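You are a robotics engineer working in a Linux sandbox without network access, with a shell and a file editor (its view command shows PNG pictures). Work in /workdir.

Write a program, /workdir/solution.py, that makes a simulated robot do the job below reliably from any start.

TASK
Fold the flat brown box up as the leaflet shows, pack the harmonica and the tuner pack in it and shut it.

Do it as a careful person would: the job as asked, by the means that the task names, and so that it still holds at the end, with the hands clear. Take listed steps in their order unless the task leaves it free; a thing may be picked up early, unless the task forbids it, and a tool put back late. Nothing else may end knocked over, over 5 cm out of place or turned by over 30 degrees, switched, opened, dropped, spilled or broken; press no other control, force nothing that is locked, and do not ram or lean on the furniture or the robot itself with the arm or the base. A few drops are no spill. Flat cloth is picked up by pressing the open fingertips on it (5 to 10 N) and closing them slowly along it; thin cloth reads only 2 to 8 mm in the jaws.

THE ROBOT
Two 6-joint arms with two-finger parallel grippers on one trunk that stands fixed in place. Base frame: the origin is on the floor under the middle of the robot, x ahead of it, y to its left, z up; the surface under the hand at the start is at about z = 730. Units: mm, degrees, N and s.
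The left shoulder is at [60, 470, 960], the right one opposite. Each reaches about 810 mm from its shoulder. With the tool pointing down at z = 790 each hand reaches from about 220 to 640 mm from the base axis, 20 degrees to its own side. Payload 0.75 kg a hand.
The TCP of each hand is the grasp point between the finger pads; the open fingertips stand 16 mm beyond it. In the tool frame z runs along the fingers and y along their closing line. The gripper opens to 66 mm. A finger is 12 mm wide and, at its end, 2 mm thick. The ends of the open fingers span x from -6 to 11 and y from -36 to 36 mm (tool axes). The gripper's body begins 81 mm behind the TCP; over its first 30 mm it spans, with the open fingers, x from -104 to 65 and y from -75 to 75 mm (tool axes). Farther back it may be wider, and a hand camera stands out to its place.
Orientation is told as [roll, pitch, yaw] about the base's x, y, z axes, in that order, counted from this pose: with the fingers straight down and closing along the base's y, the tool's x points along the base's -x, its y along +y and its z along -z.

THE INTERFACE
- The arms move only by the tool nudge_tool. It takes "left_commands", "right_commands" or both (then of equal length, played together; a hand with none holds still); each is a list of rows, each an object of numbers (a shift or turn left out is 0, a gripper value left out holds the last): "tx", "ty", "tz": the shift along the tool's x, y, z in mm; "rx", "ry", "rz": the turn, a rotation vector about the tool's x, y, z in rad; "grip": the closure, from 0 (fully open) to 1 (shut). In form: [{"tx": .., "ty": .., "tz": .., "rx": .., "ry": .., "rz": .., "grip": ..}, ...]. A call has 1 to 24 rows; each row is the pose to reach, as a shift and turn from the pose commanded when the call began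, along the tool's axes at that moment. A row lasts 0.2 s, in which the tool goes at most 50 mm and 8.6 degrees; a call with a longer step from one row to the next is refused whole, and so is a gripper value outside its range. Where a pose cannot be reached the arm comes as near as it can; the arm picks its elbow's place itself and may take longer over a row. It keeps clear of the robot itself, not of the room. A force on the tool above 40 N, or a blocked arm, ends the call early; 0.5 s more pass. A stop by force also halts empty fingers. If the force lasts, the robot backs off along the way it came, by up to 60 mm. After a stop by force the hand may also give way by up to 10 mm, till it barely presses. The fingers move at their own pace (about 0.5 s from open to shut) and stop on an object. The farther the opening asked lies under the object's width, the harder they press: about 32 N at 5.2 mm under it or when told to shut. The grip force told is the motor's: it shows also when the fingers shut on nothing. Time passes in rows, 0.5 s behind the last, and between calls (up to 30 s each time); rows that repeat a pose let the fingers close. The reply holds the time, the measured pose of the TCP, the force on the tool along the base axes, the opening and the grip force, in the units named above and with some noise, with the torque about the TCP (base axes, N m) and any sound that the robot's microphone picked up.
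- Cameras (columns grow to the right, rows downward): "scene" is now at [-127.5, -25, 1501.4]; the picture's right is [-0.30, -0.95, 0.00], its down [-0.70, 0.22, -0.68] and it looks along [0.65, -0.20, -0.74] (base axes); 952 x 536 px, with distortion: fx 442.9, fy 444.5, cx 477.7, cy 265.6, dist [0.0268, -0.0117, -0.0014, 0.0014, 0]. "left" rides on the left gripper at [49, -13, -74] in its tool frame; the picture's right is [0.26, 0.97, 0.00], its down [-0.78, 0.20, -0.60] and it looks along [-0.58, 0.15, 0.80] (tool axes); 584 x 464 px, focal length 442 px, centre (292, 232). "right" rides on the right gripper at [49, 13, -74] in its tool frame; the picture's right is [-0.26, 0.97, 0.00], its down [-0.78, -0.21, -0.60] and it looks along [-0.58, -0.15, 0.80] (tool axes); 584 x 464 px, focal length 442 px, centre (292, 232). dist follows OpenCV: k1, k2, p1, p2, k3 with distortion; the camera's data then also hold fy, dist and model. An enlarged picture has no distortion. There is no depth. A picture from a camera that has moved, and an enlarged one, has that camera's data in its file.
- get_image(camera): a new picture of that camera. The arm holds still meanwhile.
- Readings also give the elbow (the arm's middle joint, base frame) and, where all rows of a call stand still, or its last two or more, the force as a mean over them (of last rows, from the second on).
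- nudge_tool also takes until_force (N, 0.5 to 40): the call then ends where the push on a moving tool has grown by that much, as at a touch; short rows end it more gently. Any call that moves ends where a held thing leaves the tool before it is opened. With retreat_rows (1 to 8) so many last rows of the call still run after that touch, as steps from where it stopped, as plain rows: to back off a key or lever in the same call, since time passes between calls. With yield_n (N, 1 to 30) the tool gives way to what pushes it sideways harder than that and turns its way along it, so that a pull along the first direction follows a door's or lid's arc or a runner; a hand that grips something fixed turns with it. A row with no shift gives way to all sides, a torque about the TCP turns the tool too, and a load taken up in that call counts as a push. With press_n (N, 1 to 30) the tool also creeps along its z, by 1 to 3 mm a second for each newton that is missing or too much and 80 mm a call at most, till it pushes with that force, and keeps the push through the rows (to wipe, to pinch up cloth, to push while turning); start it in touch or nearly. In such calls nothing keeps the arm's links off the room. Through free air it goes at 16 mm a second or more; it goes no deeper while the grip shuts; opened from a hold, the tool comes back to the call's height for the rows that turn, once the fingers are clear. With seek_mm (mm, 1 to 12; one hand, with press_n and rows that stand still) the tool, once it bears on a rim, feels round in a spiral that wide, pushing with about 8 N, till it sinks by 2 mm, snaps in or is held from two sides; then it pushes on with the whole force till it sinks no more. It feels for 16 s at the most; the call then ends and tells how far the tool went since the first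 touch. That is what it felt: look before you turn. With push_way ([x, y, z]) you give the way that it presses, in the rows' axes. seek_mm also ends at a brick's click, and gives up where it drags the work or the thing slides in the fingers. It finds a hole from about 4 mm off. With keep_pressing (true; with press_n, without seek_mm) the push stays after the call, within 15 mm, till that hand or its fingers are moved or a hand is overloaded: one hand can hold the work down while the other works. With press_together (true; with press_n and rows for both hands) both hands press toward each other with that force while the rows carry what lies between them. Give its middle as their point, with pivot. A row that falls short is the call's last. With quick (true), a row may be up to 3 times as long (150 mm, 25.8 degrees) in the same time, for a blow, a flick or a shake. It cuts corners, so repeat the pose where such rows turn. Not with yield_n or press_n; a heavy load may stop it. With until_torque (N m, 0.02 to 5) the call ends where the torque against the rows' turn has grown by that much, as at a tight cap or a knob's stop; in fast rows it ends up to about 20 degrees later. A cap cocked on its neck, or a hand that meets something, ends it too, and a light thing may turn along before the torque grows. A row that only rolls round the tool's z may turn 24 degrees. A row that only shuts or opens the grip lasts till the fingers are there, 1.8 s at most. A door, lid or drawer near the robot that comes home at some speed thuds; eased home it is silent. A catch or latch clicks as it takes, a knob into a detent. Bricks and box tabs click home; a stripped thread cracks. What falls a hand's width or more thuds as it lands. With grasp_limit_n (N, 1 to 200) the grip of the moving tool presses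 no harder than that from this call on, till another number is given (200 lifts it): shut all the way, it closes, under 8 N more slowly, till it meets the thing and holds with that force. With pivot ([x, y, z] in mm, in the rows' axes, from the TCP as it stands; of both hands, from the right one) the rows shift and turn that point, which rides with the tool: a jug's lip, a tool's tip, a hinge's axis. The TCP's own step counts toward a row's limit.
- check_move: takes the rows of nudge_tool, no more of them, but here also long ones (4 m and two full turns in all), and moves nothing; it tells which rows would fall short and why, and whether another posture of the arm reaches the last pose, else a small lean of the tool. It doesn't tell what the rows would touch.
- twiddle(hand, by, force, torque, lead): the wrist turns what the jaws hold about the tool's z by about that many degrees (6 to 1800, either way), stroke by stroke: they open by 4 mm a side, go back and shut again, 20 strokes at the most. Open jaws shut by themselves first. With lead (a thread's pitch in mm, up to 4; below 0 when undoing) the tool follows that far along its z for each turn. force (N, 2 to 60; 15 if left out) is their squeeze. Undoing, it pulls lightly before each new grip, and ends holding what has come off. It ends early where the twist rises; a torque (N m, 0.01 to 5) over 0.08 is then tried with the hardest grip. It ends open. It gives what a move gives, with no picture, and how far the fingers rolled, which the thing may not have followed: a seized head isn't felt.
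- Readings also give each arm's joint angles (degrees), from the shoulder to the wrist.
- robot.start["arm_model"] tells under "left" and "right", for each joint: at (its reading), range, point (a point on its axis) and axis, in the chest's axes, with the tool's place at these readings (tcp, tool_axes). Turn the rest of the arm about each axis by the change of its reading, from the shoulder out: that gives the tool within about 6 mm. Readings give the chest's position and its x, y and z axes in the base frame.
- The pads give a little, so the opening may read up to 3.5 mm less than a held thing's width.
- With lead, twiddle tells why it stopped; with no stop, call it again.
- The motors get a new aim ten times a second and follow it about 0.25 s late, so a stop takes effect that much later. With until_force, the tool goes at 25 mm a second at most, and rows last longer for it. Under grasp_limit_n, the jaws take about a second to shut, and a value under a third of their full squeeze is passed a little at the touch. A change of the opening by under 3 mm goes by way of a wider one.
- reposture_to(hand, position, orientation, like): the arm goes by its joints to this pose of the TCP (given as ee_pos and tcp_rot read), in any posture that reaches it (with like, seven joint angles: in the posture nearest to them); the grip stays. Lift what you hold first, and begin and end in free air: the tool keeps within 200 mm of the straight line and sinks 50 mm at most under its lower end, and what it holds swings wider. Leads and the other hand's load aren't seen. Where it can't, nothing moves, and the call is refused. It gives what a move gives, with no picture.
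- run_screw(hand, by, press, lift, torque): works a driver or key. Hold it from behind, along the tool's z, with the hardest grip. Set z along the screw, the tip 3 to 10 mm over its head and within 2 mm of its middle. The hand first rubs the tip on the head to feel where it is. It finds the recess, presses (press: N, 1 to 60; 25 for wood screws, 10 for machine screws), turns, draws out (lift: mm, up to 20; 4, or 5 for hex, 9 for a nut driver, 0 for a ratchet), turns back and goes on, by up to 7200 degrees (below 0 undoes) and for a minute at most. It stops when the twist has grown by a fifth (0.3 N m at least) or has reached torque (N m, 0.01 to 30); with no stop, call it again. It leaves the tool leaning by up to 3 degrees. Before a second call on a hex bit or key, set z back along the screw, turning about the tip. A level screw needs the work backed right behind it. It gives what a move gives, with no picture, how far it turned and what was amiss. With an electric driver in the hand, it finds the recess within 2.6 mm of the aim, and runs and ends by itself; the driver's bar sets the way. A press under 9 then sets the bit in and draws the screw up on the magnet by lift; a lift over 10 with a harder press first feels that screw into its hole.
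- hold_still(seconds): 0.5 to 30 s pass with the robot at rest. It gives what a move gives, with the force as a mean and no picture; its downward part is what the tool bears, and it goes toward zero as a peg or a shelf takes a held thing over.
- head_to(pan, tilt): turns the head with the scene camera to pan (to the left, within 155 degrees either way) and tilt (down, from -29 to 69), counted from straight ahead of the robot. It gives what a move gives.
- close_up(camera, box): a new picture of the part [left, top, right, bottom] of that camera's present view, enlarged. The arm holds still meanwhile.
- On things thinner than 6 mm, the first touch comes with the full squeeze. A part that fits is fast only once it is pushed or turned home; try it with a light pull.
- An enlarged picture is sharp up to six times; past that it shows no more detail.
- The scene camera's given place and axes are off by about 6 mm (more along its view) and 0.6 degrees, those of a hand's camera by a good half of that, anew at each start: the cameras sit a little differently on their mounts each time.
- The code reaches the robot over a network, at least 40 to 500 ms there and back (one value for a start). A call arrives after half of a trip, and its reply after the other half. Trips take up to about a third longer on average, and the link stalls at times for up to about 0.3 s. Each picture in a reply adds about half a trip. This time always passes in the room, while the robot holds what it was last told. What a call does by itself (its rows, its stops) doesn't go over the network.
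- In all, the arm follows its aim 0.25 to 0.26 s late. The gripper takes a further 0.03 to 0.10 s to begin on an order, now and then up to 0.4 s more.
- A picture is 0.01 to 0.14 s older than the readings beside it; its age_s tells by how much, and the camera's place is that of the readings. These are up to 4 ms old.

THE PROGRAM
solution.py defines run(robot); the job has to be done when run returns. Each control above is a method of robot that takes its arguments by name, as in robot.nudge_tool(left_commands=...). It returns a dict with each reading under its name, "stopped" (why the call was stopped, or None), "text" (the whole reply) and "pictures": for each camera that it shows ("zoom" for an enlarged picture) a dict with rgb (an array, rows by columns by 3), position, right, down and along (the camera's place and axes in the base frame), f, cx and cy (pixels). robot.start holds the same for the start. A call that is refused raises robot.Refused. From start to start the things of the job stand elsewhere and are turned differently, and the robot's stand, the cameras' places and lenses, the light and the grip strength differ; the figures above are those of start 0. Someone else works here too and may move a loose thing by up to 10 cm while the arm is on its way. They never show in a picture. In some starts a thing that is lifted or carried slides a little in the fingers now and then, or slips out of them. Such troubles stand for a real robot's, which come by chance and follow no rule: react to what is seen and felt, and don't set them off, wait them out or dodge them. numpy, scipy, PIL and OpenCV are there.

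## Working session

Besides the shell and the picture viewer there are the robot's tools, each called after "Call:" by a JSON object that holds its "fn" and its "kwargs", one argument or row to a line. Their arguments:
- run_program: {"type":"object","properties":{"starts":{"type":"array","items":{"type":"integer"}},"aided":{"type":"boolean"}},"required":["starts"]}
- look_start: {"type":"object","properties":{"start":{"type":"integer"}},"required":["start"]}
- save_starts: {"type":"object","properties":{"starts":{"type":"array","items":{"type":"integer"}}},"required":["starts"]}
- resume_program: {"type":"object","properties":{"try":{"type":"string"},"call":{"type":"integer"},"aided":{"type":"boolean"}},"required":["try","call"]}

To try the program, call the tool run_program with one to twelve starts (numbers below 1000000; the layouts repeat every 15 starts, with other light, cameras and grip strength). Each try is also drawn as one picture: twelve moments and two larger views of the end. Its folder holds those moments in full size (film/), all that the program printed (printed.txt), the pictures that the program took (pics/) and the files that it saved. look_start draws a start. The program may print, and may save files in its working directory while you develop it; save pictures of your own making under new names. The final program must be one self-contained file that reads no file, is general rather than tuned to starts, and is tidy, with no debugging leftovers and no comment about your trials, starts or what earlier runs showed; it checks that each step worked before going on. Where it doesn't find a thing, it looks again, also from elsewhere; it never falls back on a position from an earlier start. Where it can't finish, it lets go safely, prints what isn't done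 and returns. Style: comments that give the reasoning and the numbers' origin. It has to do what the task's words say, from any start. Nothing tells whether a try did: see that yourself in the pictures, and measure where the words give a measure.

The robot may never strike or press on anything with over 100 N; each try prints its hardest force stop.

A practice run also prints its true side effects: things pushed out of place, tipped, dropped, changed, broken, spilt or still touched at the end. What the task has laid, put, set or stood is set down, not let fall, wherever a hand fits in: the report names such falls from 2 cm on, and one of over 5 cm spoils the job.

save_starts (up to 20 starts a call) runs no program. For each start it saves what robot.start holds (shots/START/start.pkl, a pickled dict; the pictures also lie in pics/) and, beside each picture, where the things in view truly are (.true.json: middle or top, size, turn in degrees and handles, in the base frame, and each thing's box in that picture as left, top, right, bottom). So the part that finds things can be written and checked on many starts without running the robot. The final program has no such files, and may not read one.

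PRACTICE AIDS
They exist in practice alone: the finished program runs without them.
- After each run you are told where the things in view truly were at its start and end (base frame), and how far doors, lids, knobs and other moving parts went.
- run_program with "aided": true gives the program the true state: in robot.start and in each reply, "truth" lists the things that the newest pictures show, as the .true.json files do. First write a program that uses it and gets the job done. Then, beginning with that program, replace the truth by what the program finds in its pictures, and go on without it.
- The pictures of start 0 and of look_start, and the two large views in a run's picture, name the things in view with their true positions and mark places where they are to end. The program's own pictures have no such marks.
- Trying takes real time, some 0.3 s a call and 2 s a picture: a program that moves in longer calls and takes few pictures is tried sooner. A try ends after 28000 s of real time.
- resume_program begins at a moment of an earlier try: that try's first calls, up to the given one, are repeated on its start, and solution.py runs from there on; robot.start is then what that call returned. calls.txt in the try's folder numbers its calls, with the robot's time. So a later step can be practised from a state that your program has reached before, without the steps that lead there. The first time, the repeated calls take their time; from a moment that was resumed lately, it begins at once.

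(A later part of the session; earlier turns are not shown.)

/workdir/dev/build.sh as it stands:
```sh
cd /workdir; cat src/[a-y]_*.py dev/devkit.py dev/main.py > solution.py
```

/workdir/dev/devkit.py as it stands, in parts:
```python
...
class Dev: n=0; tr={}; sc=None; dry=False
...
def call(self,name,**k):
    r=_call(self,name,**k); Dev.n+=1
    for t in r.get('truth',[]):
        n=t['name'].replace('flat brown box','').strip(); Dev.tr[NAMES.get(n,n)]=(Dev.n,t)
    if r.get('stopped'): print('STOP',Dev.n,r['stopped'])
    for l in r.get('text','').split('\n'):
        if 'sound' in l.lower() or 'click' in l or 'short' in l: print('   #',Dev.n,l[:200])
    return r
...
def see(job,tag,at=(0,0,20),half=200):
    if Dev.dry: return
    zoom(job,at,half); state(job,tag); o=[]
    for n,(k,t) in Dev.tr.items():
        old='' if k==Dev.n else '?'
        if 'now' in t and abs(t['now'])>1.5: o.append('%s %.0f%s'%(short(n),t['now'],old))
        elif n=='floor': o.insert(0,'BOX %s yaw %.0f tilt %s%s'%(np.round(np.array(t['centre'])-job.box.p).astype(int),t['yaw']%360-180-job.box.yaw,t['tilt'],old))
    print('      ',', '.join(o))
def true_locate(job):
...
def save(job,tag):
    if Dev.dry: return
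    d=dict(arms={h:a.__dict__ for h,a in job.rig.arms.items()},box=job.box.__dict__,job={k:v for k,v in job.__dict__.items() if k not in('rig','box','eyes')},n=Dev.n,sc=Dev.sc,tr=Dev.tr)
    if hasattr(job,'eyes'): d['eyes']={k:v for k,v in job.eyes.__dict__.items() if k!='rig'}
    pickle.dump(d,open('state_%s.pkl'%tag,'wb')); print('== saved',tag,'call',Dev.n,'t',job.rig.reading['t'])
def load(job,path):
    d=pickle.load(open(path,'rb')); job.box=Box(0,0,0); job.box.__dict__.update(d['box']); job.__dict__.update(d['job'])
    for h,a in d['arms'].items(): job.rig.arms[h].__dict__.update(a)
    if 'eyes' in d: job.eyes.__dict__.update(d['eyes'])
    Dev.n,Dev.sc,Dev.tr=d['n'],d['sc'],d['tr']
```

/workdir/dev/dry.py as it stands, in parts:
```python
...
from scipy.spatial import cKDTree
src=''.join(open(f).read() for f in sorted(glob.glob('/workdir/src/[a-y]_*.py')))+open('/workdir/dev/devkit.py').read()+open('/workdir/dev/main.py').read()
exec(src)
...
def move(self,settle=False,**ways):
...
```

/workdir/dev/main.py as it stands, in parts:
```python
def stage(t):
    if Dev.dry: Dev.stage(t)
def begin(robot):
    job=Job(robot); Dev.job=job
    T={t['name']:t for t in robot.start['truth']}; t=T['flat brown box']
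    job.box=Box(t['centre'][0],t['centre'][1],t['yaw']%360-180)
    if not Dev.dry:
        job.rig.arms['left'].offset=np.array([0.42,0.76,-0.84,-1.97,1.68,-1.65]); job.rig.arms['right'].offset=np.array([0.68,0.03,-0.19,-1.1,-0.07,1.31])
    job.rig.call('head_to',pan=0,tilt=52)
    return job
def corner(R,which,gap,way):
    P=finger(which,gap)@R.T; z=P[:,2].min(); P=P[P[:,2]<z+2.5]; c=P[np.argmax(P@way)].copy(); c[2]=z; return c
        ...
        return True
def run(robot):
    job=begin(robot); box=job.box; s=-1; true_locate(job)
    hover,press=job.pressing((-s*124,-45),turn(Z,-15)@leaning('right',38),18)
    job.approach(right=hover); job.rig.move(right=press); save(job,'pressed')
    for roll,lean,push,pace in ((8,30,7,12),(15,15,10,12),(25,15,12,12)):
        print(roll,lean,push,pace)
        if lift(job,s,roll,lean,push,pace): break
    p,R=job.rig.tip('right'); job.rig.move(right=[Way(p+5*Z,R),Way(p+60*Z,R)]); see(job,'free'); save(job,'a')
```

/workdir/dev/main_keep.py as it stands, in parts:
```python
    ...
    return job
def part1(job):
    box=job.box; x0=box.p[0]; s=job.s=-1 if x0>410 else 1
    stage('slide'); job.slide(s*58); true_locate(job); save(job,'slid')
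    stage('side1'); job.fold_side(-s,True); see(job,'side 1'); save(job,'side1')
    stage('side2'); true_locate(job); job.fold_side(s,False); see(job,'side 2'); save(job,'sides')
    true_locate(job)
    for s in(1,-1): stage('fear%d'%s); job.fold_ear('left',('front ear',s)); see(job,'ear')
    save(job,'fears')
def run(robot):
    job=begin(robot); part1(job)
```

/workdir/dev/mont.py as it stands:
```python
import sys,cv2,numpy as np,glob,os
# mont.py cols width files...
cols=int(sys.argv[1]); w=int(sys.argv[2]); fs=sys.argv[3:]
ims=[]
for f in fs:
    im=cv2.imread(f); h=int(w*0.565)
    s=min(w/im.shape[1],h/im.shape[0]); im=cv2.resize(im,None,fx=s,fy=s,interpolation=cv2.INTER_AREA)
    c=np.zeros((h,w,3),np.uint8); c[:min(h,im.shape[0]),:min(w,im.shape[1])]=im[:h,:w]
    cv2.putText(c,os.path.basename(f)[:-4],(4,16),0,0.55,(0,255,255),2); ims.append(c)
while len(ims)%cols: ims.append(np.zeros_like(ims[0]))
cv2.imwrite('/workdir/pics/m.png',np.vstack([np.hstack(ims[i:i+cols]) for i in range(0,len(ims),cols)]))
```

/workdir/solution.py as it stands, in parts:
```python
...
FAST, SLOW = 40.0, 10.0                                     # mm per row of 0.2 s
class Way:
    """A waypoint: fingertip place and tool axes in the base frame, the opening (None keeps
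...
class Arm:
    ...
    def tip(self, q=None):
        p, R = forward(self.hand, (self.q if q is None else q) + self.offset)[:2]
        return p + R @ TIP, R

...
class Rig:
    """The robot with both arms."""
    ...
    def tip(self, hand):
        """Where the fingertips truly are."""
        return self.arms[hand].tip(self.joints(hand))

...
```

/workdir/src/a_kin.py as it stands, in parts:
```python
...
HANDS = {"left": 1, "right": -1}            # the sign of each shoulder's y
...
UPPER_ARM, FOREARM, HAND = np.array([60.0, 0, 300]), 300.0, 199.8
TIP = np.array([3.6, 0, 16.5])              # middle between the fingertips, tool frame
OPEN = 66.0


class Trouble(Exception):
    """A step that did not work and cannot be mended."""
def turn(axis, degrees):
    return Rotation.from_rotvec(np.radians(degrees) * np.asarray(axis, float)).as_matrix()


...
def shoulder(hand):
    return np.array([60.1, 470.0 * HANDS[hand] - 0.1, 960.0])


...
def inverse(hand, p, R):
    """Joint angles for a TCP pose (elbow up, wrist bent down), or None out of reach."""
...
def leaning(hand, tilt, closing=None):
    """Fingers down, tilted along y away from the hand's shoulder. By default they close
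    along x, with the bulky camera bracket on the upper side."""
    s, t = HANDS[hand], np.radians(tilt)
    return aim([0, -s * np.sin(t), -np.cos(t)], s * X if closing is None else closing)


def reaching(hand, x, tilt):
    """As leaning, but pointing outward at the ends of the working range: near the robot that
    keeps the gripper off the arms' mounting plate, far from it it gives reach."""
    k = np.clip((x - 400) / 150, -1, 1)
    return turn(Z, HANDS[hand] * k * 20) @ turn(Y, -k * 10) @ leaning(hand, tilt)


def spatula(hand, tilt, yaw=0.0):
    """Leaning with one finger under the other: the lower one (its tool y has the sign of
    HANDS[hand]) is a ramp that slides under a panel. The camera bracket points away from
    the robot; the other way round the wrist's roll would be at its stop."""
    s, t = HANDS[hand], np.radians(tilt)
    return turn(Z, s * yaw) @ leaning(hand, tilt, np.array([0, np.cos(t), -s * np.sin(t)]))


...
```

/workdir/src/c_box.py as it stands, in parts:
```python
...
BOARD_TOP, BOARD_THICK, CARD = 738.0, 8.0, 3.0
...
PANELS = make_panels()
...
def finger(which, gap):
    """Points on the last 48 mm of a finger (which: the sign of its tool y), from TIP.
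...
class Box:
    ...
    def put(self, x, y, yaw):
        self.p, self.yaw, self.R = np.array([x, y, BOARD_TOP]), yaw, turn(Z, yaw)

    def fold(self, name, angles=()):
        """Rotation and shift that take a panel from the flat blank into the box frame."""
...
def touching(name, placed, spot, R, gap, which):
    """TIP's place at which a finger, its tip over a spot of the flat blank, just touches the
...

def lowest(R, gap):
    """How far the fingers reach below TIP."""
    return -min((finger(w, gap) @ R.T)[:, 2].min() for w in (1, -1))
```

View /workdir/runs/022_start0/film.png

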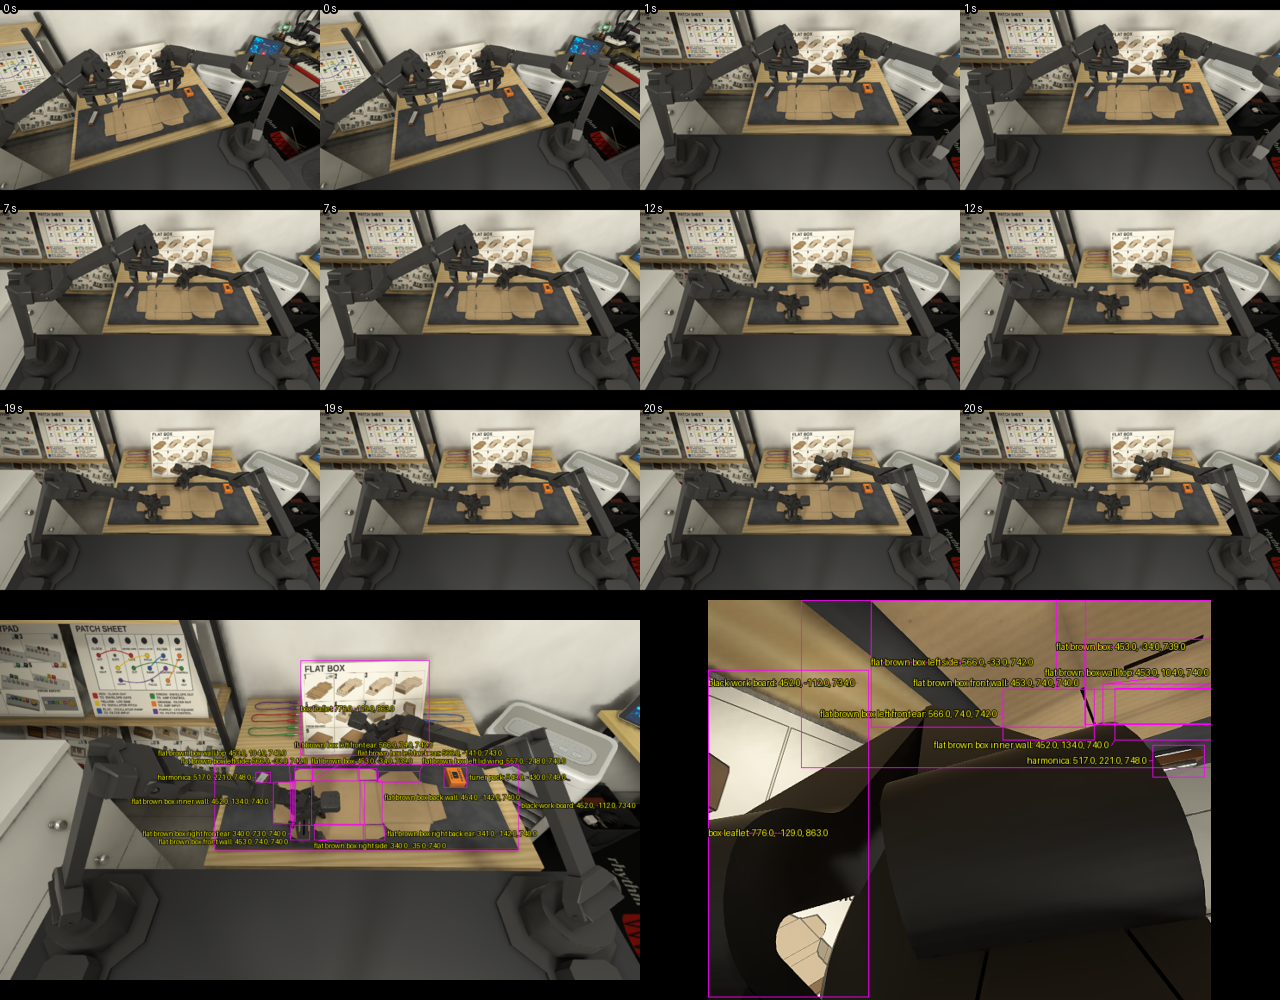

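```bash
cd /workdir && python3 - <<'EOF'
import re
p='src/a_kin.py'; s=open(p).read()
s=s.replace('''OPEN = 66.0
''','''OPEN = 66.0
REACH = 575.0       # shoulder to wrist; at 585 the shoulder joint is at its stop
''')
open(p,'w').write(s)

p='src/c_box.py'; s=open(p).read()
s=s.replace('''def lowest(R, gap):''','''def hooking(name, placed, depth, R, gap, which):
    """TIP's place, in the cross-section square to a panel's crease, at which a finger that
    comes from outside meets the panel with its tip that far below the free edge."""
    (Rp, pp), (_, outward, crease, outline) = placed, PANELS[name]
    end = max(np.array(outline) @ outward[:2])
    section = [outward * end + Z * z for z in np.arange(0, CARD + 0.1, 0.5)]
    section = pp + np.array(section + [outward * r for r in np.arange(crease, end, 0.5)]) @ Rp.T
    points = finger(which, gap) @ R.T
    z = section[0, 2] - depth - points[:, 2].min()
    level = np.abs(section[:, 2:] - z - points[:, 2]) < 0.5
    return outward * ((section @ outward)[:, None] - points @ outward)[level].max() + Z * z


def lowest(R, gap):''')
open(p,'w').write(s)
EOF
cat > src/e_job.py <<'EOF'

# ---------------------------------------------------------------------------- the job

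CLEAR = 80.0        # fingertip height that passes over the 53 mm walls and the ears
SET = 0.57          # share of its deepest fold that a crease keeps after a short hold


def first_in_reach(hand, choices, ways):
    """The first of the choices for which all of ways(choice) are within the hand's reach."""
    for choice in choices:
        if all(np.linalg.norm(w.p - w.R @ (TIP + HAND * Z) - shoulder(hand)) < REACH for w in ways(choice)):
            return choice
    raise Trouble("a place is out of the %s hand's reach" % hand)


class Job:
    def __init__(self, robot):
        self.rig = Rig(robot)

    # ---- small moves

    def above(self, hand, way, height=CLEAR):
        """Waypoints that rise, cross over and end above a waypoint."""
        p, R = self.rig.arms[hand].tip()
        z = BOARD_TOP + height
        rise = [Way([p[0], p[1], z], R)] if p[2] < z - 1 else []
        return rise + [Way([way.p[0], way.p[1], max(z, way.p[2])], way.R, way.gap)]

    def approach(self, height=CLEAR, **ways):
        """Bring hands over the top to waypoints in free air and take out their sag there."""
        self.rig.move(settle=True, **{hand: self.above(hand, w, height) + [w] for hand, w in ways.items()})

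    def let_up(self, hand, height=8.0):
        p, R = self.rig.arms[hand].tip()
        return [Way(p + Z, R), Way(p + height * Z, R)]

    def pressing(self, spot, force, lean=35):
        """A hovering waypoint, and those from there to the right fingertips pressing on a spot."""
        def ways(outward):
            R = turn(Y, -outward) @ leaning("right", lean)
            p = np.array([*spot, CARD + lowest(R, 0)])
            return [self.box.way(p + 22 * Z, R, 0), self.box.way(p + 2 * Z, R, pace=SLOW),
                    self.box.way(p, R, force=-force * Z)]
        return ways(first_in_reach("right", range(0, 41, 5), ways))

    def placed(self, name, angles, tilt):
        Rp, pp = self.box.fold(name, angles)
        return (tilt[0] @ Rp, tilt[0] @ pp + tilt[1]) if tilt else (Rp, pp)

    def against(self, name, spot, R, gap, which, angles, push=0.0, along=0.0, off=0.0, tilt=None, **how):
        """A waypoint with a finger on a panel's outer face, the creases being at the given
        angles. It pushes into the face and along it to the crease, or stands off it."""
        Rp, pp = self.placed(name, angles, tilt)
        p = touching(name, (Rp, pp), spot, R, gap, which) - off * Rp[:, 2]
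        way = self.box.way(p, R, gap, Rp @ (push * Z - along * PANELS[name][1]), **how)
        way.angles, way.tilt = angles, tilt
        return way

    def hook(self, s, R, depth, angles, push=0.0, along=0.0, off=0.0, tilt=None, **how):
        """As against, for the outer finger of the open left hand at the free edge of a side."""
        Rp, pp = self.placed(("side", s), angles, tilt)
        p = hooking(("side", s), (Rp, pp), depth, R, OPEN, s) + [s * off, 55, 0]
        way = self.box.way(p, R, OPEN, Rp @ (push * Z - along * s * X), **how)
        way.angles, way.tilt = angles, tilt
        return way

    def wait(self, seconds):
        self.rig.call("hold_still", seconds=seconds)

    def hold_floor(self, spot=(0, -25), force=20.0):
        """The right hand presses the floor down."""
        hover, *press = self.pressing(spot, force)
        self.rig.move(right=self.let_up("right") + self.above("right", hover) + [hover] + press)

    # ---- the sides

    def slide(self, distance):
        """Push the flat blank along its x by the edges of its two ends."""
        s, box, ways, starts = np.sign(distance), self.box, {}, {}
        for hand, x, y in (("left", 82.6, 163), ("right", 72.7, -305)):
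            R = reaching(hand, box.p[0] - s * x, 30)
            start = np.array([-s * (x + 11), y, lowest(R, 0)])
            end = start + X * (distance + s * 9)
            starts[hand] = box.way(start + 15 * Z, R, 0)
            ways[hand] = [box.way(start, R, force=-6 * Z, pace=SLOW, rest=1),
                          box.way(end, R, force=s * 3 * X - 6 * Z, pace=7, rest=1),
                          box.way(end - 4 * s * X, R), box.way(end - 4 * s * X + 25 * Z, R)]
        self.approach(**starts)
        self.rig.move(**ways)
        box.put(*(box.p + box.R @ X * distance)[:2], box.yaw)

    def hook_axes(self, s, rolls):
        """Tool axes for a hook: rolled so that the outer finger's pad is a ramp, and leaning
        no more than the reach asks for."""
        choices = [turn(Y, s * roll) @ leaning("left", lean) for roll in rolls for lean in (25, 30, 35, 40)]
        return first_in_reach("left", choices, lambda R: [self.hook(s, R, 5, {}, off=8)])

    def start_crease(self, s):
        """Side s overhangs the board. The other one lies on it, where no finger gets under
        it: press it flat and tip the rest of the blank up, which leaves it raised."""
        other, R = ("side", -s), self.hook_axes(s, (14, 11, 8))

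        def tipped(angle, **how):
            T = turn(Y, -s * angle)
            return self.hook(s, R, 5, {other: angle}, tilt=(T, (np.eye(3) - T) @ [-s * 86.5, 0, CARD / 2]), **how)

        hover, *press = self.pressing((-s * 126, -45), 20, 30)
        start = tipped(0, off=7)
        start.p += 20 * Z
        self.approach(left=start, right=hover)
        self.rig.move(left=[tipped(0, off=7, pace=SLOW, rest=1)], right=press)
        see(self, "beside")
        self.rig.move(left=[tipped(0, along=7, pace=4, rest=1)]
                      + [tipped(a, along=7, push=1.5, pace=20) for a in (4, 12, 22, 32, 42)])
        see(self, "tipped")
        self.rig.move(left=[tipped(a, along=4, pace=30) for a in (32, 22, 12, 5)] + [tipped(0, along=3, pace=SLOW)])
        self.box.angles[other] = 20
        return R

    def fold_side(self, s, R, depth):
        """Swing a side to 130 degrees; further on its ears would jam on the flat walls."""
        side, rest = ("side", s), self.box.angles["side", s]

        def at(angle, **how):
            return self.hook(s, R, np.interp(angle, (40, 90), (depth, 17)), {side: angle}, **how)

        along = 5 if rest else 11
        self.rig.move(left=[at(rest, along=along, pace=4, rest=1)] + [
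            at(a, along=np.interp(a, (30, 80), (along, 0)), push=min(4.5, (a - rest) / (15 if rest else 3)), pace=SLOW)
            for a in np.arange(130, rest + 3, -10)[::-1]])
        self.wait(4)
        see(self, "side held")
        self.box.angles[side] = 130 * SET
        self.rig.move(left=[at(a) for a in (110, 90, 74)] + [at(74, off=7)])

    def fold_sides(self, s):
        R = self.start_crease(s)
        self.hold_floor()
        see(self, "held")
        save(self, "creased")
        self.fold_side(s, R, 5)
        R = self.hook_axes(-s, (8, 4, 0))
        self.approach(left=self.hook(-s, R, 11, {}, off=8))
        see(self, "beside 2")
        self.fold_side(-s, R, 11)

    # ---- the ears

    def fold_ear(self, hand, name, angle=130):
        """Sweep an ear round with shut fingertips, so far that it rests a little short of square."""
        s, end = name[1], HANDS[hand]

        def on_ear(R, angle, **how):
            return self.against(name, (s * 118, end * (78.3 + 40)), R, 0, 0, {name: angle}, **how)

        sweep = np.linspace(0, angle, 9)
        R = first_in_reach(hand, [turn(Y, -out) @ leaning(hand, lean) for out in (0, 10, 20) for lean in (15, 25)],
                           lambda R: [on_ear(R, a, off=12) for a in sweep])
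        self.approach(**{hand: on_ear(R, 0, off=12)})
        self.rig.move(**{hand: [on_ear(R, a, push=min(1.5, a / 10), pace=13) for a in sweep]})
        self.wait(1.5)
        see(self, "ear held")
        self.box.angles[name] = angle * SET
        self.rig.move(**{hand: [on_ear(R, a) for a in np.linspace(angle, angle * SET, 4)[1:]] + [on_ear(R, angle * SET, off=6)]})

    # ---- the front wall

    def get_under_front(self):
        """The right hand lifts the blank by a side while the left puts its fingertips under it."""
        box, side = self.box, ("side", -1)
        Rp, pp = box.fold(side)
        R = turn(Y, box.angles[side] - 90) @ leaning("right", 25)
        grip, pivot, T = pp + Rp @ [-116, 0, CARD / 2], np.array([0, -200, 0]), turn(X, 6)
        raised = pivot + T @ (grip - pivot) + 6 * Z
        spade = first_in_reach("left", [spatula("left", 42, yaw) for yaw in (0, 10, 20)],
                               lambda R: [box.way([-30, 30, 55], R)])
        self.rig.move(right=self.let_up("right"))
        self.approach(right=box.way(grip, R, 40), left=box.way([-30, 215, 14], spade, 0))
        self.rig.move(right=[box.way(grip, R, 0, rest=2), box.way(raised, T @ R, pace=SLOW)])
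        see(self, "lifted")
        self.rig.move(left=[box.way([-30, 180, 14], spade, pace=12)])
        self.rig.move(right=[box.way(grip + 4 * Z, R, pace=SLOW), box.way(grip + 4 * Z, R, 40, rest=1)])
        self.hold_floor((-20, -10))
        see(self, "under")
        return spade

    def fold_front(self, spade):
        def on_inner(R, front, top, inner, gap=0, which=0, **how):
            return self.against("inner", (-30, 177), R, gap, which, {"front": front, "top": top, "inner": inner}, **how)

        self.rig.move(left=[on_inner(spade, a, 4, 3, push=2.5, pace=16) for a in (20, 34, 48, 62, 76, 90)])
        see(self, "front up", half=130)
        save(self, "frontup")
        self.rig.move(left=[on_inner(spade, 90, a, 8, push=6, pace=SLOW) for a in (15, 30, 45)])
        see(self, "top 45", half=130)
        self.rig.move(left=[on_inner(spade, 90, a, 8, push=5, pace=SLOW) for a in (60, 72, 84)])
        see(self, "top 90", half=130)
        save(self, "top")
        R = first_in_reach("left", [turn(Y, -out) @ spatula("left", 3) for out in range(0, 26, 5)],
                           lambda R: [self.box.way([-30, 60, 20], R)])
        self.rig.move(left=[on_inner(R, 90, 86, 8, 0, -1, push=5), on_inner(R, 90, 86, 8, 58, -1, push=5, rest=1),
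                            on_inner(R, 90, 90, 25, 58, -1, push=7, pace=6)])
        see(self, "inner 25", half=130)
        ways = []
        for inner in (35, 48, 60, 72, 82):
            shut = on_inner(R, 90, 90, inner, 0, -1)
            gap = 83 - (self.box.R.T @ (shut.p - self.box.p))[1]
            ways.append(on_inner(R, 90, 90, inner, gap, -1, pace=5, rest=1))
        self.rig.move(left=ways)
        see(self, "inner 82", half=130)
        p, R = self.rig.arms["left"].tip()
        self.rig.move(left=[Way(p + 2 * Y, R, 0, rest=3)])
        see(self, "pinched", half=130)
        self.rig.move(left=[Way(p + 2 * Y, R, 40, rest=2), Way(p + 70 * Z, R)])
        self.box.angles.update({"front": 90, "top": 90, "inner": 90, **{(n, s): 90 for n in ("side", "front ear") for s in (1, -1)}})
EOF
python3 - <<'EOF'
s=open('/workdir/dev/main.py').read()
head=s[:s.index('def corner')]
open('/workdir/dev/head.py','w').write(head+'''def part1(job):
    box=job.box; x0=box.p[0]; s=job.s=-1 if x0>412 else 1
    stage('slide'); job.slide(np.clip(x0+s*35,385,450)-x0); true_locate(job); save(job,'slid')
    stage('sides'); job.fold_sides(s); see(job,'sides'); save(job,'sides')
def part2(job):
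    true_locate(job)
    for s in(-job.s,job.s): stage('fear%d'%s); job.fold_ear('left',('front ear',s)); see(job,'ear')
    save(job,'fears')
def part3(job):
    stage('under'); true_locate(job); R=job.get_under_front(); stage('front'); job.fold_front(R); see(job,'front'); save(job,'front')
def resume(robot,path):
    job=Job(robot); Dev.job=job; load(job,'/workdir/runs/'+path+'.pkl'); return job
''')
open('/workdir/dev/main.py','w').write('''def run(robot):
    job=begin(robot); part1(job); part2(job); part3(job)
''')
s=open('/workdir/dev/dry.py').read()
s=s.replace("+open('/workdir/dev/main.py').read()","+open('/workdir/dev/head.py').read()+open('/workdir/dev/drymain.py').read()")
open('/workdir/dev/dry.py','w').write(s)
EOF
cp dev/main.py dev/drymain.py; echo 'cd /workdir; cat src/[a-y]_*.py dev/devkit.py dev/head.py dev/main.py > solution.py' > dev/build.sh; sh dev/build.sh; time python3 dev/dry.py 0,5,13,7
```

```text
layout 0 time 90
   slide: L/finger/inner -3, R/finger/flap -3
   sides: L/q4lo 10, R/finger/side+ -13
   fear-1: hands/d405/d405 12
   under: R/jump -26, R/q4lo 7, R/finger/side- -13
layout 5 time 91
   slide: L/finger/inner -3, R/finger/flap -3
   fear-1: hands/d405/d405 12
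   fear1: hands/d405/d405 12
   under: R/jump -31, R/q4lo 5, R/finger/side- -13
layout 13 time 90
   slide: L/finger/inner -3, R/finger/flap -3
   sides: L/q4lo 8, R/rail/floor -0, R/rail/back -7, R/finger/side+ -13
   fear-1: hands/d405/d405 12
   under: R/finger/side- -13
layout 7 time 90
   slide: L/finger/inner -3, R/finger/flap -3
   sides: R/finger/side- -13, L/q4lo 12, L/jump -27, hands/d405/d405 14
   fear-1: hands/d405/d405 12
   fear1: hands/d405/d405 12
   under: R/finger/side- -13
real	0m27.099s
user	0m27.044s
sys	0m0.104s
```

```bash
cd /workdir && python3 - <<'EOF'
p='src/e_job.py'; s=open(p).read()
a=s.index('def first_in_reach'); b=s.index('class Job')
s=s[:a]+'''def comfortable(hand, way):
    """Whether an arm reaches a waypoint clear of its stops and of its wrist's dead point."""
    p = way.p - way.R @ TIP
    if np.linalg.norm(p - HAND * way.R[:, 2] - shoulder(hand)) > REACH:
        return False
    q = inverse(hand, p, way.R)
    return 19 < q[4] < 120 and abs(q[5]) < 168


def first_in_reach(hand, choices, ways):
    """The first of the choices for which the hand is comfortable at all of ways(choice)."""
    for choice in choices:
        if all(comfortable(hand, w) for w in ways(choice)):
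            return choice
    raise Trouble("a place is out of the %s hand's reach" % hand)


'''+s[b:]
s=s.replace('''    def pressing(self, spot, force, lean=35):
        """A hovering waypoint, and those from there to the right fingertips pressing on a spot."""
        def ways(outward):
            R = turn(Y, -outward) @ leaning("right", lean)
''','''    def pressing(self, spot, force, leans):
        """A hovering waypoint, and those from there to the right fingertips pressing on a spot."""
        def ways(R):
''').replace('''        return ways(first_in_reach("right", range(0, 41, 5), ways))''','''        choices = [turn(Y, -out) @ leaning("right", lean) for out in (0, -8, 6, 12, 18, 24, 30) for lean in leans]
        return ways(first_in_reach("right", choices, ways))''')
s=s.replace("self.pressing(spot, force)\n","self.pressing(spot, force, (42, 36, 30))\n").replace("self.pressing((-s * 126, -45), 20, 30)","self.pressing((-s * 126, -45), 20, (20, 28, 36))")
s=s.replace('''for lean in (25, 30, 35, 40)]
        return first_in_reach("left", choices, lambda R: [self.hook(s, R, 5, {}, off=8)])''','''for lean in (22, 15, 8, 29, 36, 42)]
        return first_in_reach("left", choices, lambda R: [self.hook(s, R, 5, {("side", s): a}, off=7) for a in (0, 90, 130)])''')
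s=s.replace("[s * off, 55, 0]","[s * off, 60, 0]")
s=s.replace('''        R = turn(Y, box.angles[side] - 90) @ leaning("right", 25)
        grip, pivot, T = pp + Rp @ [-116, 0, CARD / 2], np.array([0, -200, 0]), turn(X, 6)
''','''        grip, pivot, T = pp + Rp @ [-116, 0, CARD / 2], np.array([0, -200, 0]), turn(X, 6)
        R = first_in_reach("right", [turn(Y, box.angles[side] - 90) @ leaning("right", lean) for lean in (18, 10, 2, 26)],
                           lambda R: [box.way(grip, R), box.way(grip + 30 * Z, T @ R)])
''')
s=s.replace("[-30,","[-20,").replace("(-30, 177)","(-20, 177)").replace("self.hold_floor((-20, -10))","self.hold_floor((40, -15))")
open(p,'w').write(s)
p='dev/head.py'; s=open(p).read()
s=s.replace("x0>412","x0>414").replace("job.slide(np.clip(x0+s*35,385,450)-x0)","job.slide(35 if s>0 else min(-35,430-x0))")
open(p,'w').write(s)
p='dev/dry.py'; s=open(p).read()
s=s.replace("    run(rb)\n","    try: run(rb)\n    except Trouble as e: print('TROUBLE',Dev.tag,e)\n")
open(p,'w').write(s)
EOF
sh dev/build.sh; (python3 dev/dry.py 0,5,13,7,12 > /tmp/a.txt & python3 dev/dry.py 10,11,6,9 > /tmp/b.txt; wait; cat /tmp/a.txt /tmp/b.txt | grep -v slide)
```

```text
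layout 0 time 90
   sides: R/finger/side+ -13
   under: R/finger/side- -13
   front: hands/rail/d405 14, L/finger/inner -4
layout 5 time 91
   under: R/rail/plate 0, R/finger/side- -13
   front: hands/rail/d405 14, L/finger/inner -4
layout 13 time 91
   sides: R/finger/side+ -13
   under: R/finger/side- -13
   front: hands/rail/d405 14, L/finger/inner -4
layout 7 time 90
   sides: R/finger/side- -13, hands/d405/d405 9
   under: R/finger/side- -13
   front: hands/rail/d405 14, L/finger/inner -4
layout 12 time 90
   sides: R/finger/side- -13, hands/d405/d405 10
   under: R/finger/side- -13
   front: hands/rail/d405 14, L/finger/inner -4
layout 10 time 90
   sides: L/rail/plate 0, R/finger/side+ -13
   under: R/finger/side- -13
   front: hands/rail/d405 14, L/finger/inner -4
layout 11 time 91
   sides: R/rail/plate 7, R/finger/side- -13, hands/d405/d405 10
   under: R/finger/side- -13
   front: hands/rail/d405 14, L/finger/inner -4
TROUBLE sides a place is out of the left hand's reach
layout 6 time 32
   sides: R/finger/side+ -13
layout 9 time 90
   sides: R/rail/back -13, R/rail/floor -4, R/finger/side+ -13
   under: R/finger/side- -13
   front: hands/rail/d405 14, L/finger/inner -4
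```

Call:
{"fn": "run_program", "kwargs": {
  "starts": [0],
  "aided": true
}}

```text
start 0: the program ran to its end; ended at 95 s after 60 calls; force stops 0; side effects: gear box is still touched; picture: runs/023_start0/film.png
truly, at the start (base frame, mm): flat brown box middle [451.0, -34.0, 739.0], turned -180.0 degrees; harmonica middle [517.0, 221.0, 748.0], turned 159.0 degrees; flat brown box inside top [451.0, -36.0, 741.0], turned -180.0 degrees; tuner pack middle [549.0, -430.0, 749.0], turned 180.0 degrees; flat brown box right lid wing middle [350.0, -249.0, 739.0], turned to 0.0 degrees (shut 90.0, open 0.0); flat brown box right back ear middle [339.0, -142.0, 739.0], turned to 0.0 degrees (shut 90.0, open 0.0); flat brown box lid middle [452.0, -245.0, 739.0], turned to 0.0 degrees (shut 90.0, open 0.0); flat brown box back wall middle [452.0, -142.0, 739.0], turned to -0.0 degrees (shut 90.0, open 0.0); black work board middle [452.0, -112.0, 734.0], turned -90.0 degrees; flat brown box right side middle [338.0, -34.0, 739.0], turned to -0.0 degrees (shut 90.0, open 0.0); flat brown box lid flap middle [453.0, -344.0, 739.0], turned to 0.0 degrees (shut 90.0, open 0.0); flat brown box left lid wing middle [555.0, -248.0, 739.0], turned to 0.0 degrees (shut 90.0, open 0.0); flat brown box left back ear middle [565.0, -141.0, 739.0], turned to 0.0 degrees (shut 90.0, open 0.0); flat brown box right front ear middle [338.0, 73.0, 739.0], turned to -0.0 degrees (shut 90.0, open 0.0); flat brown box left side middle [564.0, -33.0, 739.0], turned to -0.0 degrees (shut 90.0, open 0.0); flat brown box front wall middle [451.0, 74.0, 739.0], turned to -0.0 degrees (shut 90.0, open 0.0)
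truly, at the end (base frame, mm): flat brown box middle [420.0, -40.0, 739.0], turned 178.0 degrees; harmonica middle [517.0, 221.0, 748.0], turned 159.0 degrees; flat brown box inside top [420.0, -41.0, 741.0], turned 178.0 degrees; tuner pack middle [549.0, -430.0, 749.0], turned 180.0 degrees; flat brown box left side middle [513.0, -43.0, 765.0], turned to 76.8 degrees (shut 90.0, open 0.0); black work board middle [452.0, -112.0, 734.0], turned -90.0 degrees; flat brown box right front ear middle [351.0, 51.0, 775.0], turned to 69.8 degrees (shut 90.0, open 0.0); flat brown box back wall middle [417.0, -148.0, 739.0], turned to 0.1 degrees (shut 90.0, open 0.0); flat brown box left back ear middle [510.0, -150.0, 765.0], turned to -1.2 degrees (shut 90.0, open 0.0); flat brown box front wall middle [424.0, 69.0, 740.0], turned to 0.2 degrees (shut 90.0, open 0.0); flat brown box wall top middle [425.0, 98.0, 740.0], turned to 3.4 degrees (shut 90.0, open 0.0); flat brown box left front ear middle [516.0, 65.0, 765.0], turned to 1.4 degrees (shut 90.0, open 0.0); flat brown box inner wall middle [426.0, 128.0, 741.0], turned to -1.4 degrees (shut 90.0, open 0.0); flat brown box right side middle [323.0, -36.0, 764.0], turned to 66.0 degrees (shut 90.0, open 0.0); flat brown box right back ear middle [319.0, -144.0, 764.0], turned to 0.2 degrees (shut 90.0, open 0.0); flat brown box lid middle [413.0, -251.0, 740.0], turned to -0.1 degrees (shut 90.0, open 0.0)
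truly, parts that move: flat brown box right lid wing turns from 90 (shut) to 0 (open) degrees: 0 at the start, 0 to 0 on the way, 0 at the end; flat brown box right back ear turns from 90 (shut) to 0 (open) degrees: 0 at the start, 0 to 0.2 on the way, 0.2 at the end; flat brown box lid turns from 90 (shut) to 0 (open) degrees: 0 at the start, -0.3 to 0 on the way, -0.1 at the end; flat brown box back wall turns from 90 (shut) to 0 (open) degrees: -0 at the start, -0 to 12.3 on the way, 0.1 at the end; flat brown box right side turns from 90 (shut) to 0 (open) degrees: -0 at the start, -0 to 116.5 on the way, 66 at the end; flat brown box lid flap turns from 90 (shut) to 0 (open) degrees: 0 at the start, 0 to 0 on the way, 0 at the end; flat brown box left lid wing turns from 90 (shut) to 0 (open) degrees: 0 at the start, 0 to 4.5 on the way, 2.2 at the end; flat brown box left back ear turns from 90 (shut) to 0 (open) degrees: 0 at the start, -1.4 to 1.5 on the way, -1.2 at the end
 F[-4 2 2] g66 R[1 -28  6] e[1 -3 -1] F[0 0 23] g0
       BOX [4 1 1] yaw -2 tilt 0, side- 66, wing+ 2?, side+ 77
== saved sides call 24 t 44.9
29 53s ear held: L[81 71 45] e[19 14 4] F[-2 8 4] g0 R[-2 -29  6] e[1 -3 0] F[0 -2 24] g0
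       BOX [-1  0  2] yaw -0 tilt 0, side- 66, wing+ 2?, side+ 101, fear+ 14
31 54s ear: L[63 100 43] e[1 -3 1] F[6 -4 -1] g0 R[-2 -29  6] e[1 -3 -1] F[0 0 23] g0
       BOX [-1  0  1] yaw 0 tilt 0, side- 66, wing+ 2?, side+ 120, fear+ 2
35 62s ear held: L[-63 60 42] e[-2 1 0] F[-2 4 2] g0 R[-2 -29  6] e[1 -3 -1] F[-1 -1 24] g0
       BOX [-1  0  1] yaw 0 tilt 0, side- 74, wing+ 2?, fear- 128, side+ 77
37 64s ear: L[-61 105 43] e[2 -1 2] F[3 -4 -2] g0 R[-2 -29  6] e[1 -3 -1] F[-1 -1 24] g0
       BOX [-1  0  1] yaw 0 tilt 0, side- 66, wing+ 2?, fear- 72, side+ 77
== saved fears call 37 t 63.6
42 71s lifted: L[-20 213 14] e[0 -2 0] F[-3 2 2] g0 R[-95 -4 59] e[0 1 2] F[3 4 -3] g2
       BOX [ 1  2 26] yaw 0 tilt 7, back 2, side- 70, wing+ 2?, fear- 70, side+ 77
46 78s under: L[-18 182 13] e[2 2 -1] F[-1 2 0] g0 R[42 -15  6] e[2 0 0] F[-1 -3 22] g0
       BOX [ 0 -8  1] yaw -1 tilt 0, side- 66, wing+ 2?, fear- 70, side+ 77, front 2, inner 8, top 9
48 81s front up: L[-24 77 97] e[-4 -2 0] F[-3 2 1] g0 R[42 -15  6] e[2 0 0] F[-1 -2 23] g0
       BOX [ 0 -8  1] yaw -1 tilt 0, side- 66, wing+ 2?, fear- 70, side+ 77, top 3
== saved frontup call 48 t 81.2
50 83s top 45: L[-29 47 77] e[-9 -2 -5] F[-2 2 1] g0 R[42 -15  6] e[2 0 0] F[-1 -2 24] g0
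       BOX [ 0 -8  1] yaw -1 tilt 0, side- 66, wing+ 2?, fear- 70, side+ 77, top 3
52 85s top 90: L[-24 43 47] e[-4  4 -10] F[-4 3 2] g0 R[42 -15  6] e[2 0 0] F[-1 -1 24] g0
       BOX [ 0 -8  1] yaw -1 tilt 0, side- 66, wing+ 2?, fear- 70, side+ 77, top 3
== saved top call 52 t 84.6
54 88s inner 25: L[-17 82 29] e[4 11 -11] F[0 -1 2] g58 R[42 -15  6] e[2 0 0] F[-1 -1 25] g0
       BOX [ 0 -8  1] yaw -1 tilt 0, side- 66, wing+ 2?, fear- 70, side+ 77, top 3
56 91s inner 82: L[-19 75 19] e[1 -1 0] F[5 -5 -2] g14 R[42 -15  6] e[2 0 0] F[-1 -2 23] g0
       BOX [ 0 -8  1] yaw -1 tilt 0, side- 66, wing+ 2?, fear- 70, side+ 77, top 3
58 92s pinched: L[-19 77 19] e[1 -1 0] F[5 -6 -2] g0 R[42 -15  6] e[2 0 0] F[-1 -1 24] g0
       BOX [ 0 -8  1] yaw -1 tilt 0, side- 66, wing+ 2?, fear- 70, side+ 77, top 3
60 94s front: L[-17 77 88] e[3 1 -1] F[1 -2 -2] g40 R[42 -15  6] e[2 0 0] F[-1 -1 23] g0
       BOX [ 0 -8  1] yaw -1 tilt 0, side- 66, wing+ 2?, fear- 70, side+ 77, top 3
== saved front call 60 t 94.4
```

```bash
cd /workdir && head -n 18 runs/023_start0/printed.txt | cut -c1-200; ls runs/023_start0/pics/*.png | xargs -n1 basename | tr '\n' ' '
```

```text
== saved slid call 5 t 8.0
8 13s beside: L[-114  60  7] e[-1 0 3] F[-1 1 2] g66 R[126 -44  5] e[0 1 0] F[2 1 26] g0
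       BOX [0 0 2] yaw -0 tilt 0
10 16s tipped: L[-47 65 153] e[2 5 -3] F[-5 -1 -2] g66 R[127 -45  5] e[1 0 0] F[1 0 26] g0
       BOX [22  1 58] yaw -1 tilt 40, back 12, side- 8, wing+ 4, side+ 38
13 23s held: L[-98 64  9] e[9 4 4] F[0 1 6] g66 R[1 -28  6] e[1 -3 0] F[2 2 20] g0
       BOX [4 1 1] yaw -1 tilt 0, side- 16, wing+ 2?, side+ 11
== saved creased call 13 t 23.0
16 32s side held: L[-38 63 35] e[-2 3 0] F[-6 3 4] g66 R[2 -28  6] e[2 -3 -1] F[0 0 23] g0
       BOX [4 1 1] yaw -2 tilt 0, side- 116, wing+ 2?, side+ 11
19 35s beside 2: L[110 63 10] e[-1 3 -3] F[-5 3 2] g66 R[2 -28  6] e[2 -3 -1] F[0 0 23] g0
       BOX [4 1 1] yaw -2 tilt 0, side- 66, wing+ 2?, side+ 11
22 43s side held: L[33 58 32] e[-3 -2 0] F[1 1 6] g66 R[1 -28  6] e[1 -3 -1] F[0 0 23] g0
       BOX [4 1 1] yaw -2 tilt 0, side- 66, wing+ 2?, side+ 135
24 45s sides: L[74 58 42] e[-1 -2 -1] F[-4 2 2] g66 R[1 -28  6] e[1 -3 -1] F[0 0 23] g0
       BOX [4 1 1] yaw -2 tilt 0, side- 66, wing+ 2?, side+ 77
== saved sides call 24 t 44.9
29 53s ear held: L[81 71 45] e[19 14 4] F[-2 8 4] g0 R[-2 -29  6] e[1 -3 0] F[0 -2 24] g0
000_left.png 000_right.png 000_scene.png 005_scene.png 006_zoom.png 009_zoom.png 012_zoom.png 016_zoom.png 020_zoom.png 023_zoom.png 027_zoom.png 030_zoom.png 031_zoom.png 036_zoom.png 038_zoom.png 044_zoom.png 046_zoom.png 047_zoom.png 052_zoom.png 057_zoom.png 059_zoom.png 062_zoom.png 064_zoom.png 066_zoom.png 069_zoom.png 071_zoom.png 073_zoom.png 
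```

```bash
cd /workdir/runs/023_start0/pics && python3 /workdir/dev/mont.py 3 520 016_zoom.png 020_zoom.png 023_zoom.png 030_zoom.png 036_zoom.png 038_zoom.png 052_zoom.png 057_zoom.png 059_zoom.png
```

```text
(no output)
```

View /workdir/pics/m.png

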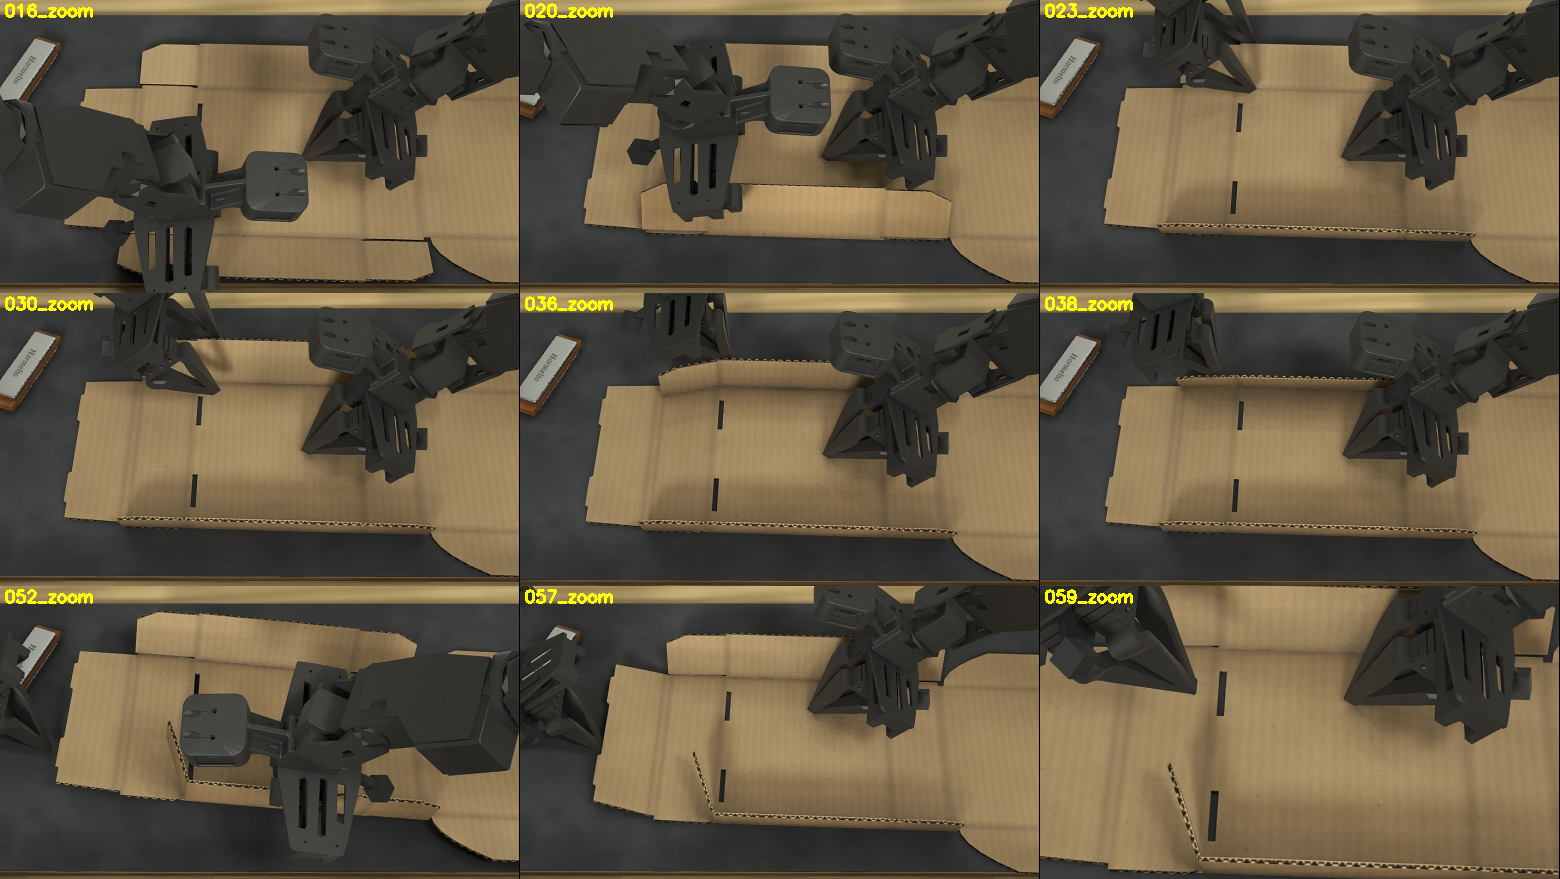

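```bash
cd /workdir && python3 - <<'EOF'
p='src/e_job.py'; s=open(p).read()
s=s.replace("for a in np.arange(130, rest + 3, -10)[::-1]])","for a in np.arange(138, rest + 3, -10)[::-1]])")
s=s.replace('''        see(self, "held")
        save(self, "creased")
''','''        see(self, "held")
        save(self, "creased")
        true_locate(self)
''')
a=s.index('    def fold_ear'); b=s.index('    # ---- the front wall')
s=s[:a]+'''    def fold_ear(self, hand, name, angle=125):
        """Sweep an ear round with a finger's pad, so far that it rests a little short of square.
        The push is low down, or it would fold the side rather than the ear."""
        s, end = name[1], HANDS[hand]

        def on_ear(R, angle, side=86, **how):
            return self.against(name, (s * 103, end * (78.3 + 42)), R, 36, s * end, {name: angle, ("side", s): side}, **how)

        sweep = np.linspace(0, angle, 9)
        R = first_in_reach(hand, [turn(Y, -out) @ leaning(hand, lean) for out in (0, 8, 16) for lean in (30, 22, 38, 14)],
                           lambda R: [on_ear(R, a, off=12) for a in sweep])
        self.approach(**{hand: on_ear(R, 0, 68, off=7)})
        self.rig.move(**{hand: [on_ear(R, a, push=min(2, a / 10), pace=13) for a in sweep]})
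        self.wait(1)
        see(self, "ear held")
        self.box.angles[name] = angle * SET
        self.rig.move(**{hand: [on_ear(R, a, 78) for a in np.linspace(angle, angle * SET, 4)[1:]]
                         + [on_ear(R, angle * SET, 78, off=6)]})

'''+s[b:]
s=s.replace('''        self.approach(right=box.way(grip, R, 40), left=box.way([-20, 215, 14], spade, 0))
''','''        lower = spade @ Y * OPEN / 2
        self.approach(right=box.way(grip, R, 40), left=box.way([-20, 212, 12] - lower, spade, OPEN))
''').replace("box.way([-20, 180, 14], spade, pace=12)","box.way([-20, 172, 12] - lower, spade, pace=12)")
s=s.replace('''        self.rig.move(left=[on_inner(spade, a, 4, 3, push=2.5, pace=16) for a in (20, 34, 48, 62, 76, 90)])''',
'''        true_locate(self)
        save(self, "under")
        self.rig.move(left=[on_inner(spade, a, 4, 3, OPEN, 1, push=2.5, pace=16) for a in (20, 34, 48, 62, 76, 90)])''')
s=s.replace("on_inner(spade, 90, a, 8, push=6, pace=SLOW) for a in (15, 30, 45)","on_inner(spade, 90, a, 8, OPEN, 1, push=6, pace=SLOW) for a in (15, 30, 45)")
s=s.replace("on_inner(spade, 90, a, 8, push=5, pace=SLOW) for a in (60, 72, 84)","on_inner(spade, 90, a, 8, gap, 1, push=5, pace=SLOW) for a, gap in ((60, 44), (72, 22), (84, 0))")
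s=s.replace("(-20, 177)","(-20, 175)")
open(p,'w').write(s)
EOF
cat > dev/main.py <<'EOF'
def run(robot):
    job=resume(robot,'023_start0/state_creased'); self=job; s=-1; true_locate(job)
    R=job.hook_axes(s,(14,11,8))
    self.fold_side(s, R, 5)
    R = self.hook_axes(-s, (8, 4, 0))
    self.approach(left=self.hook(-s, R, 11, {}, off=8))
    self.fold_side(-s, R, 11); see(job,'sides'); save(job,'sides')
    part2(job); part3(job)
EOF
sh dev/build.sh; python3 dev/dry.py 0 fear,under,front
```

```text
layout 0 time 89
   under: R/finger/side- -13
   front: hands/rail/d405 14, L/finger/inner -4
```

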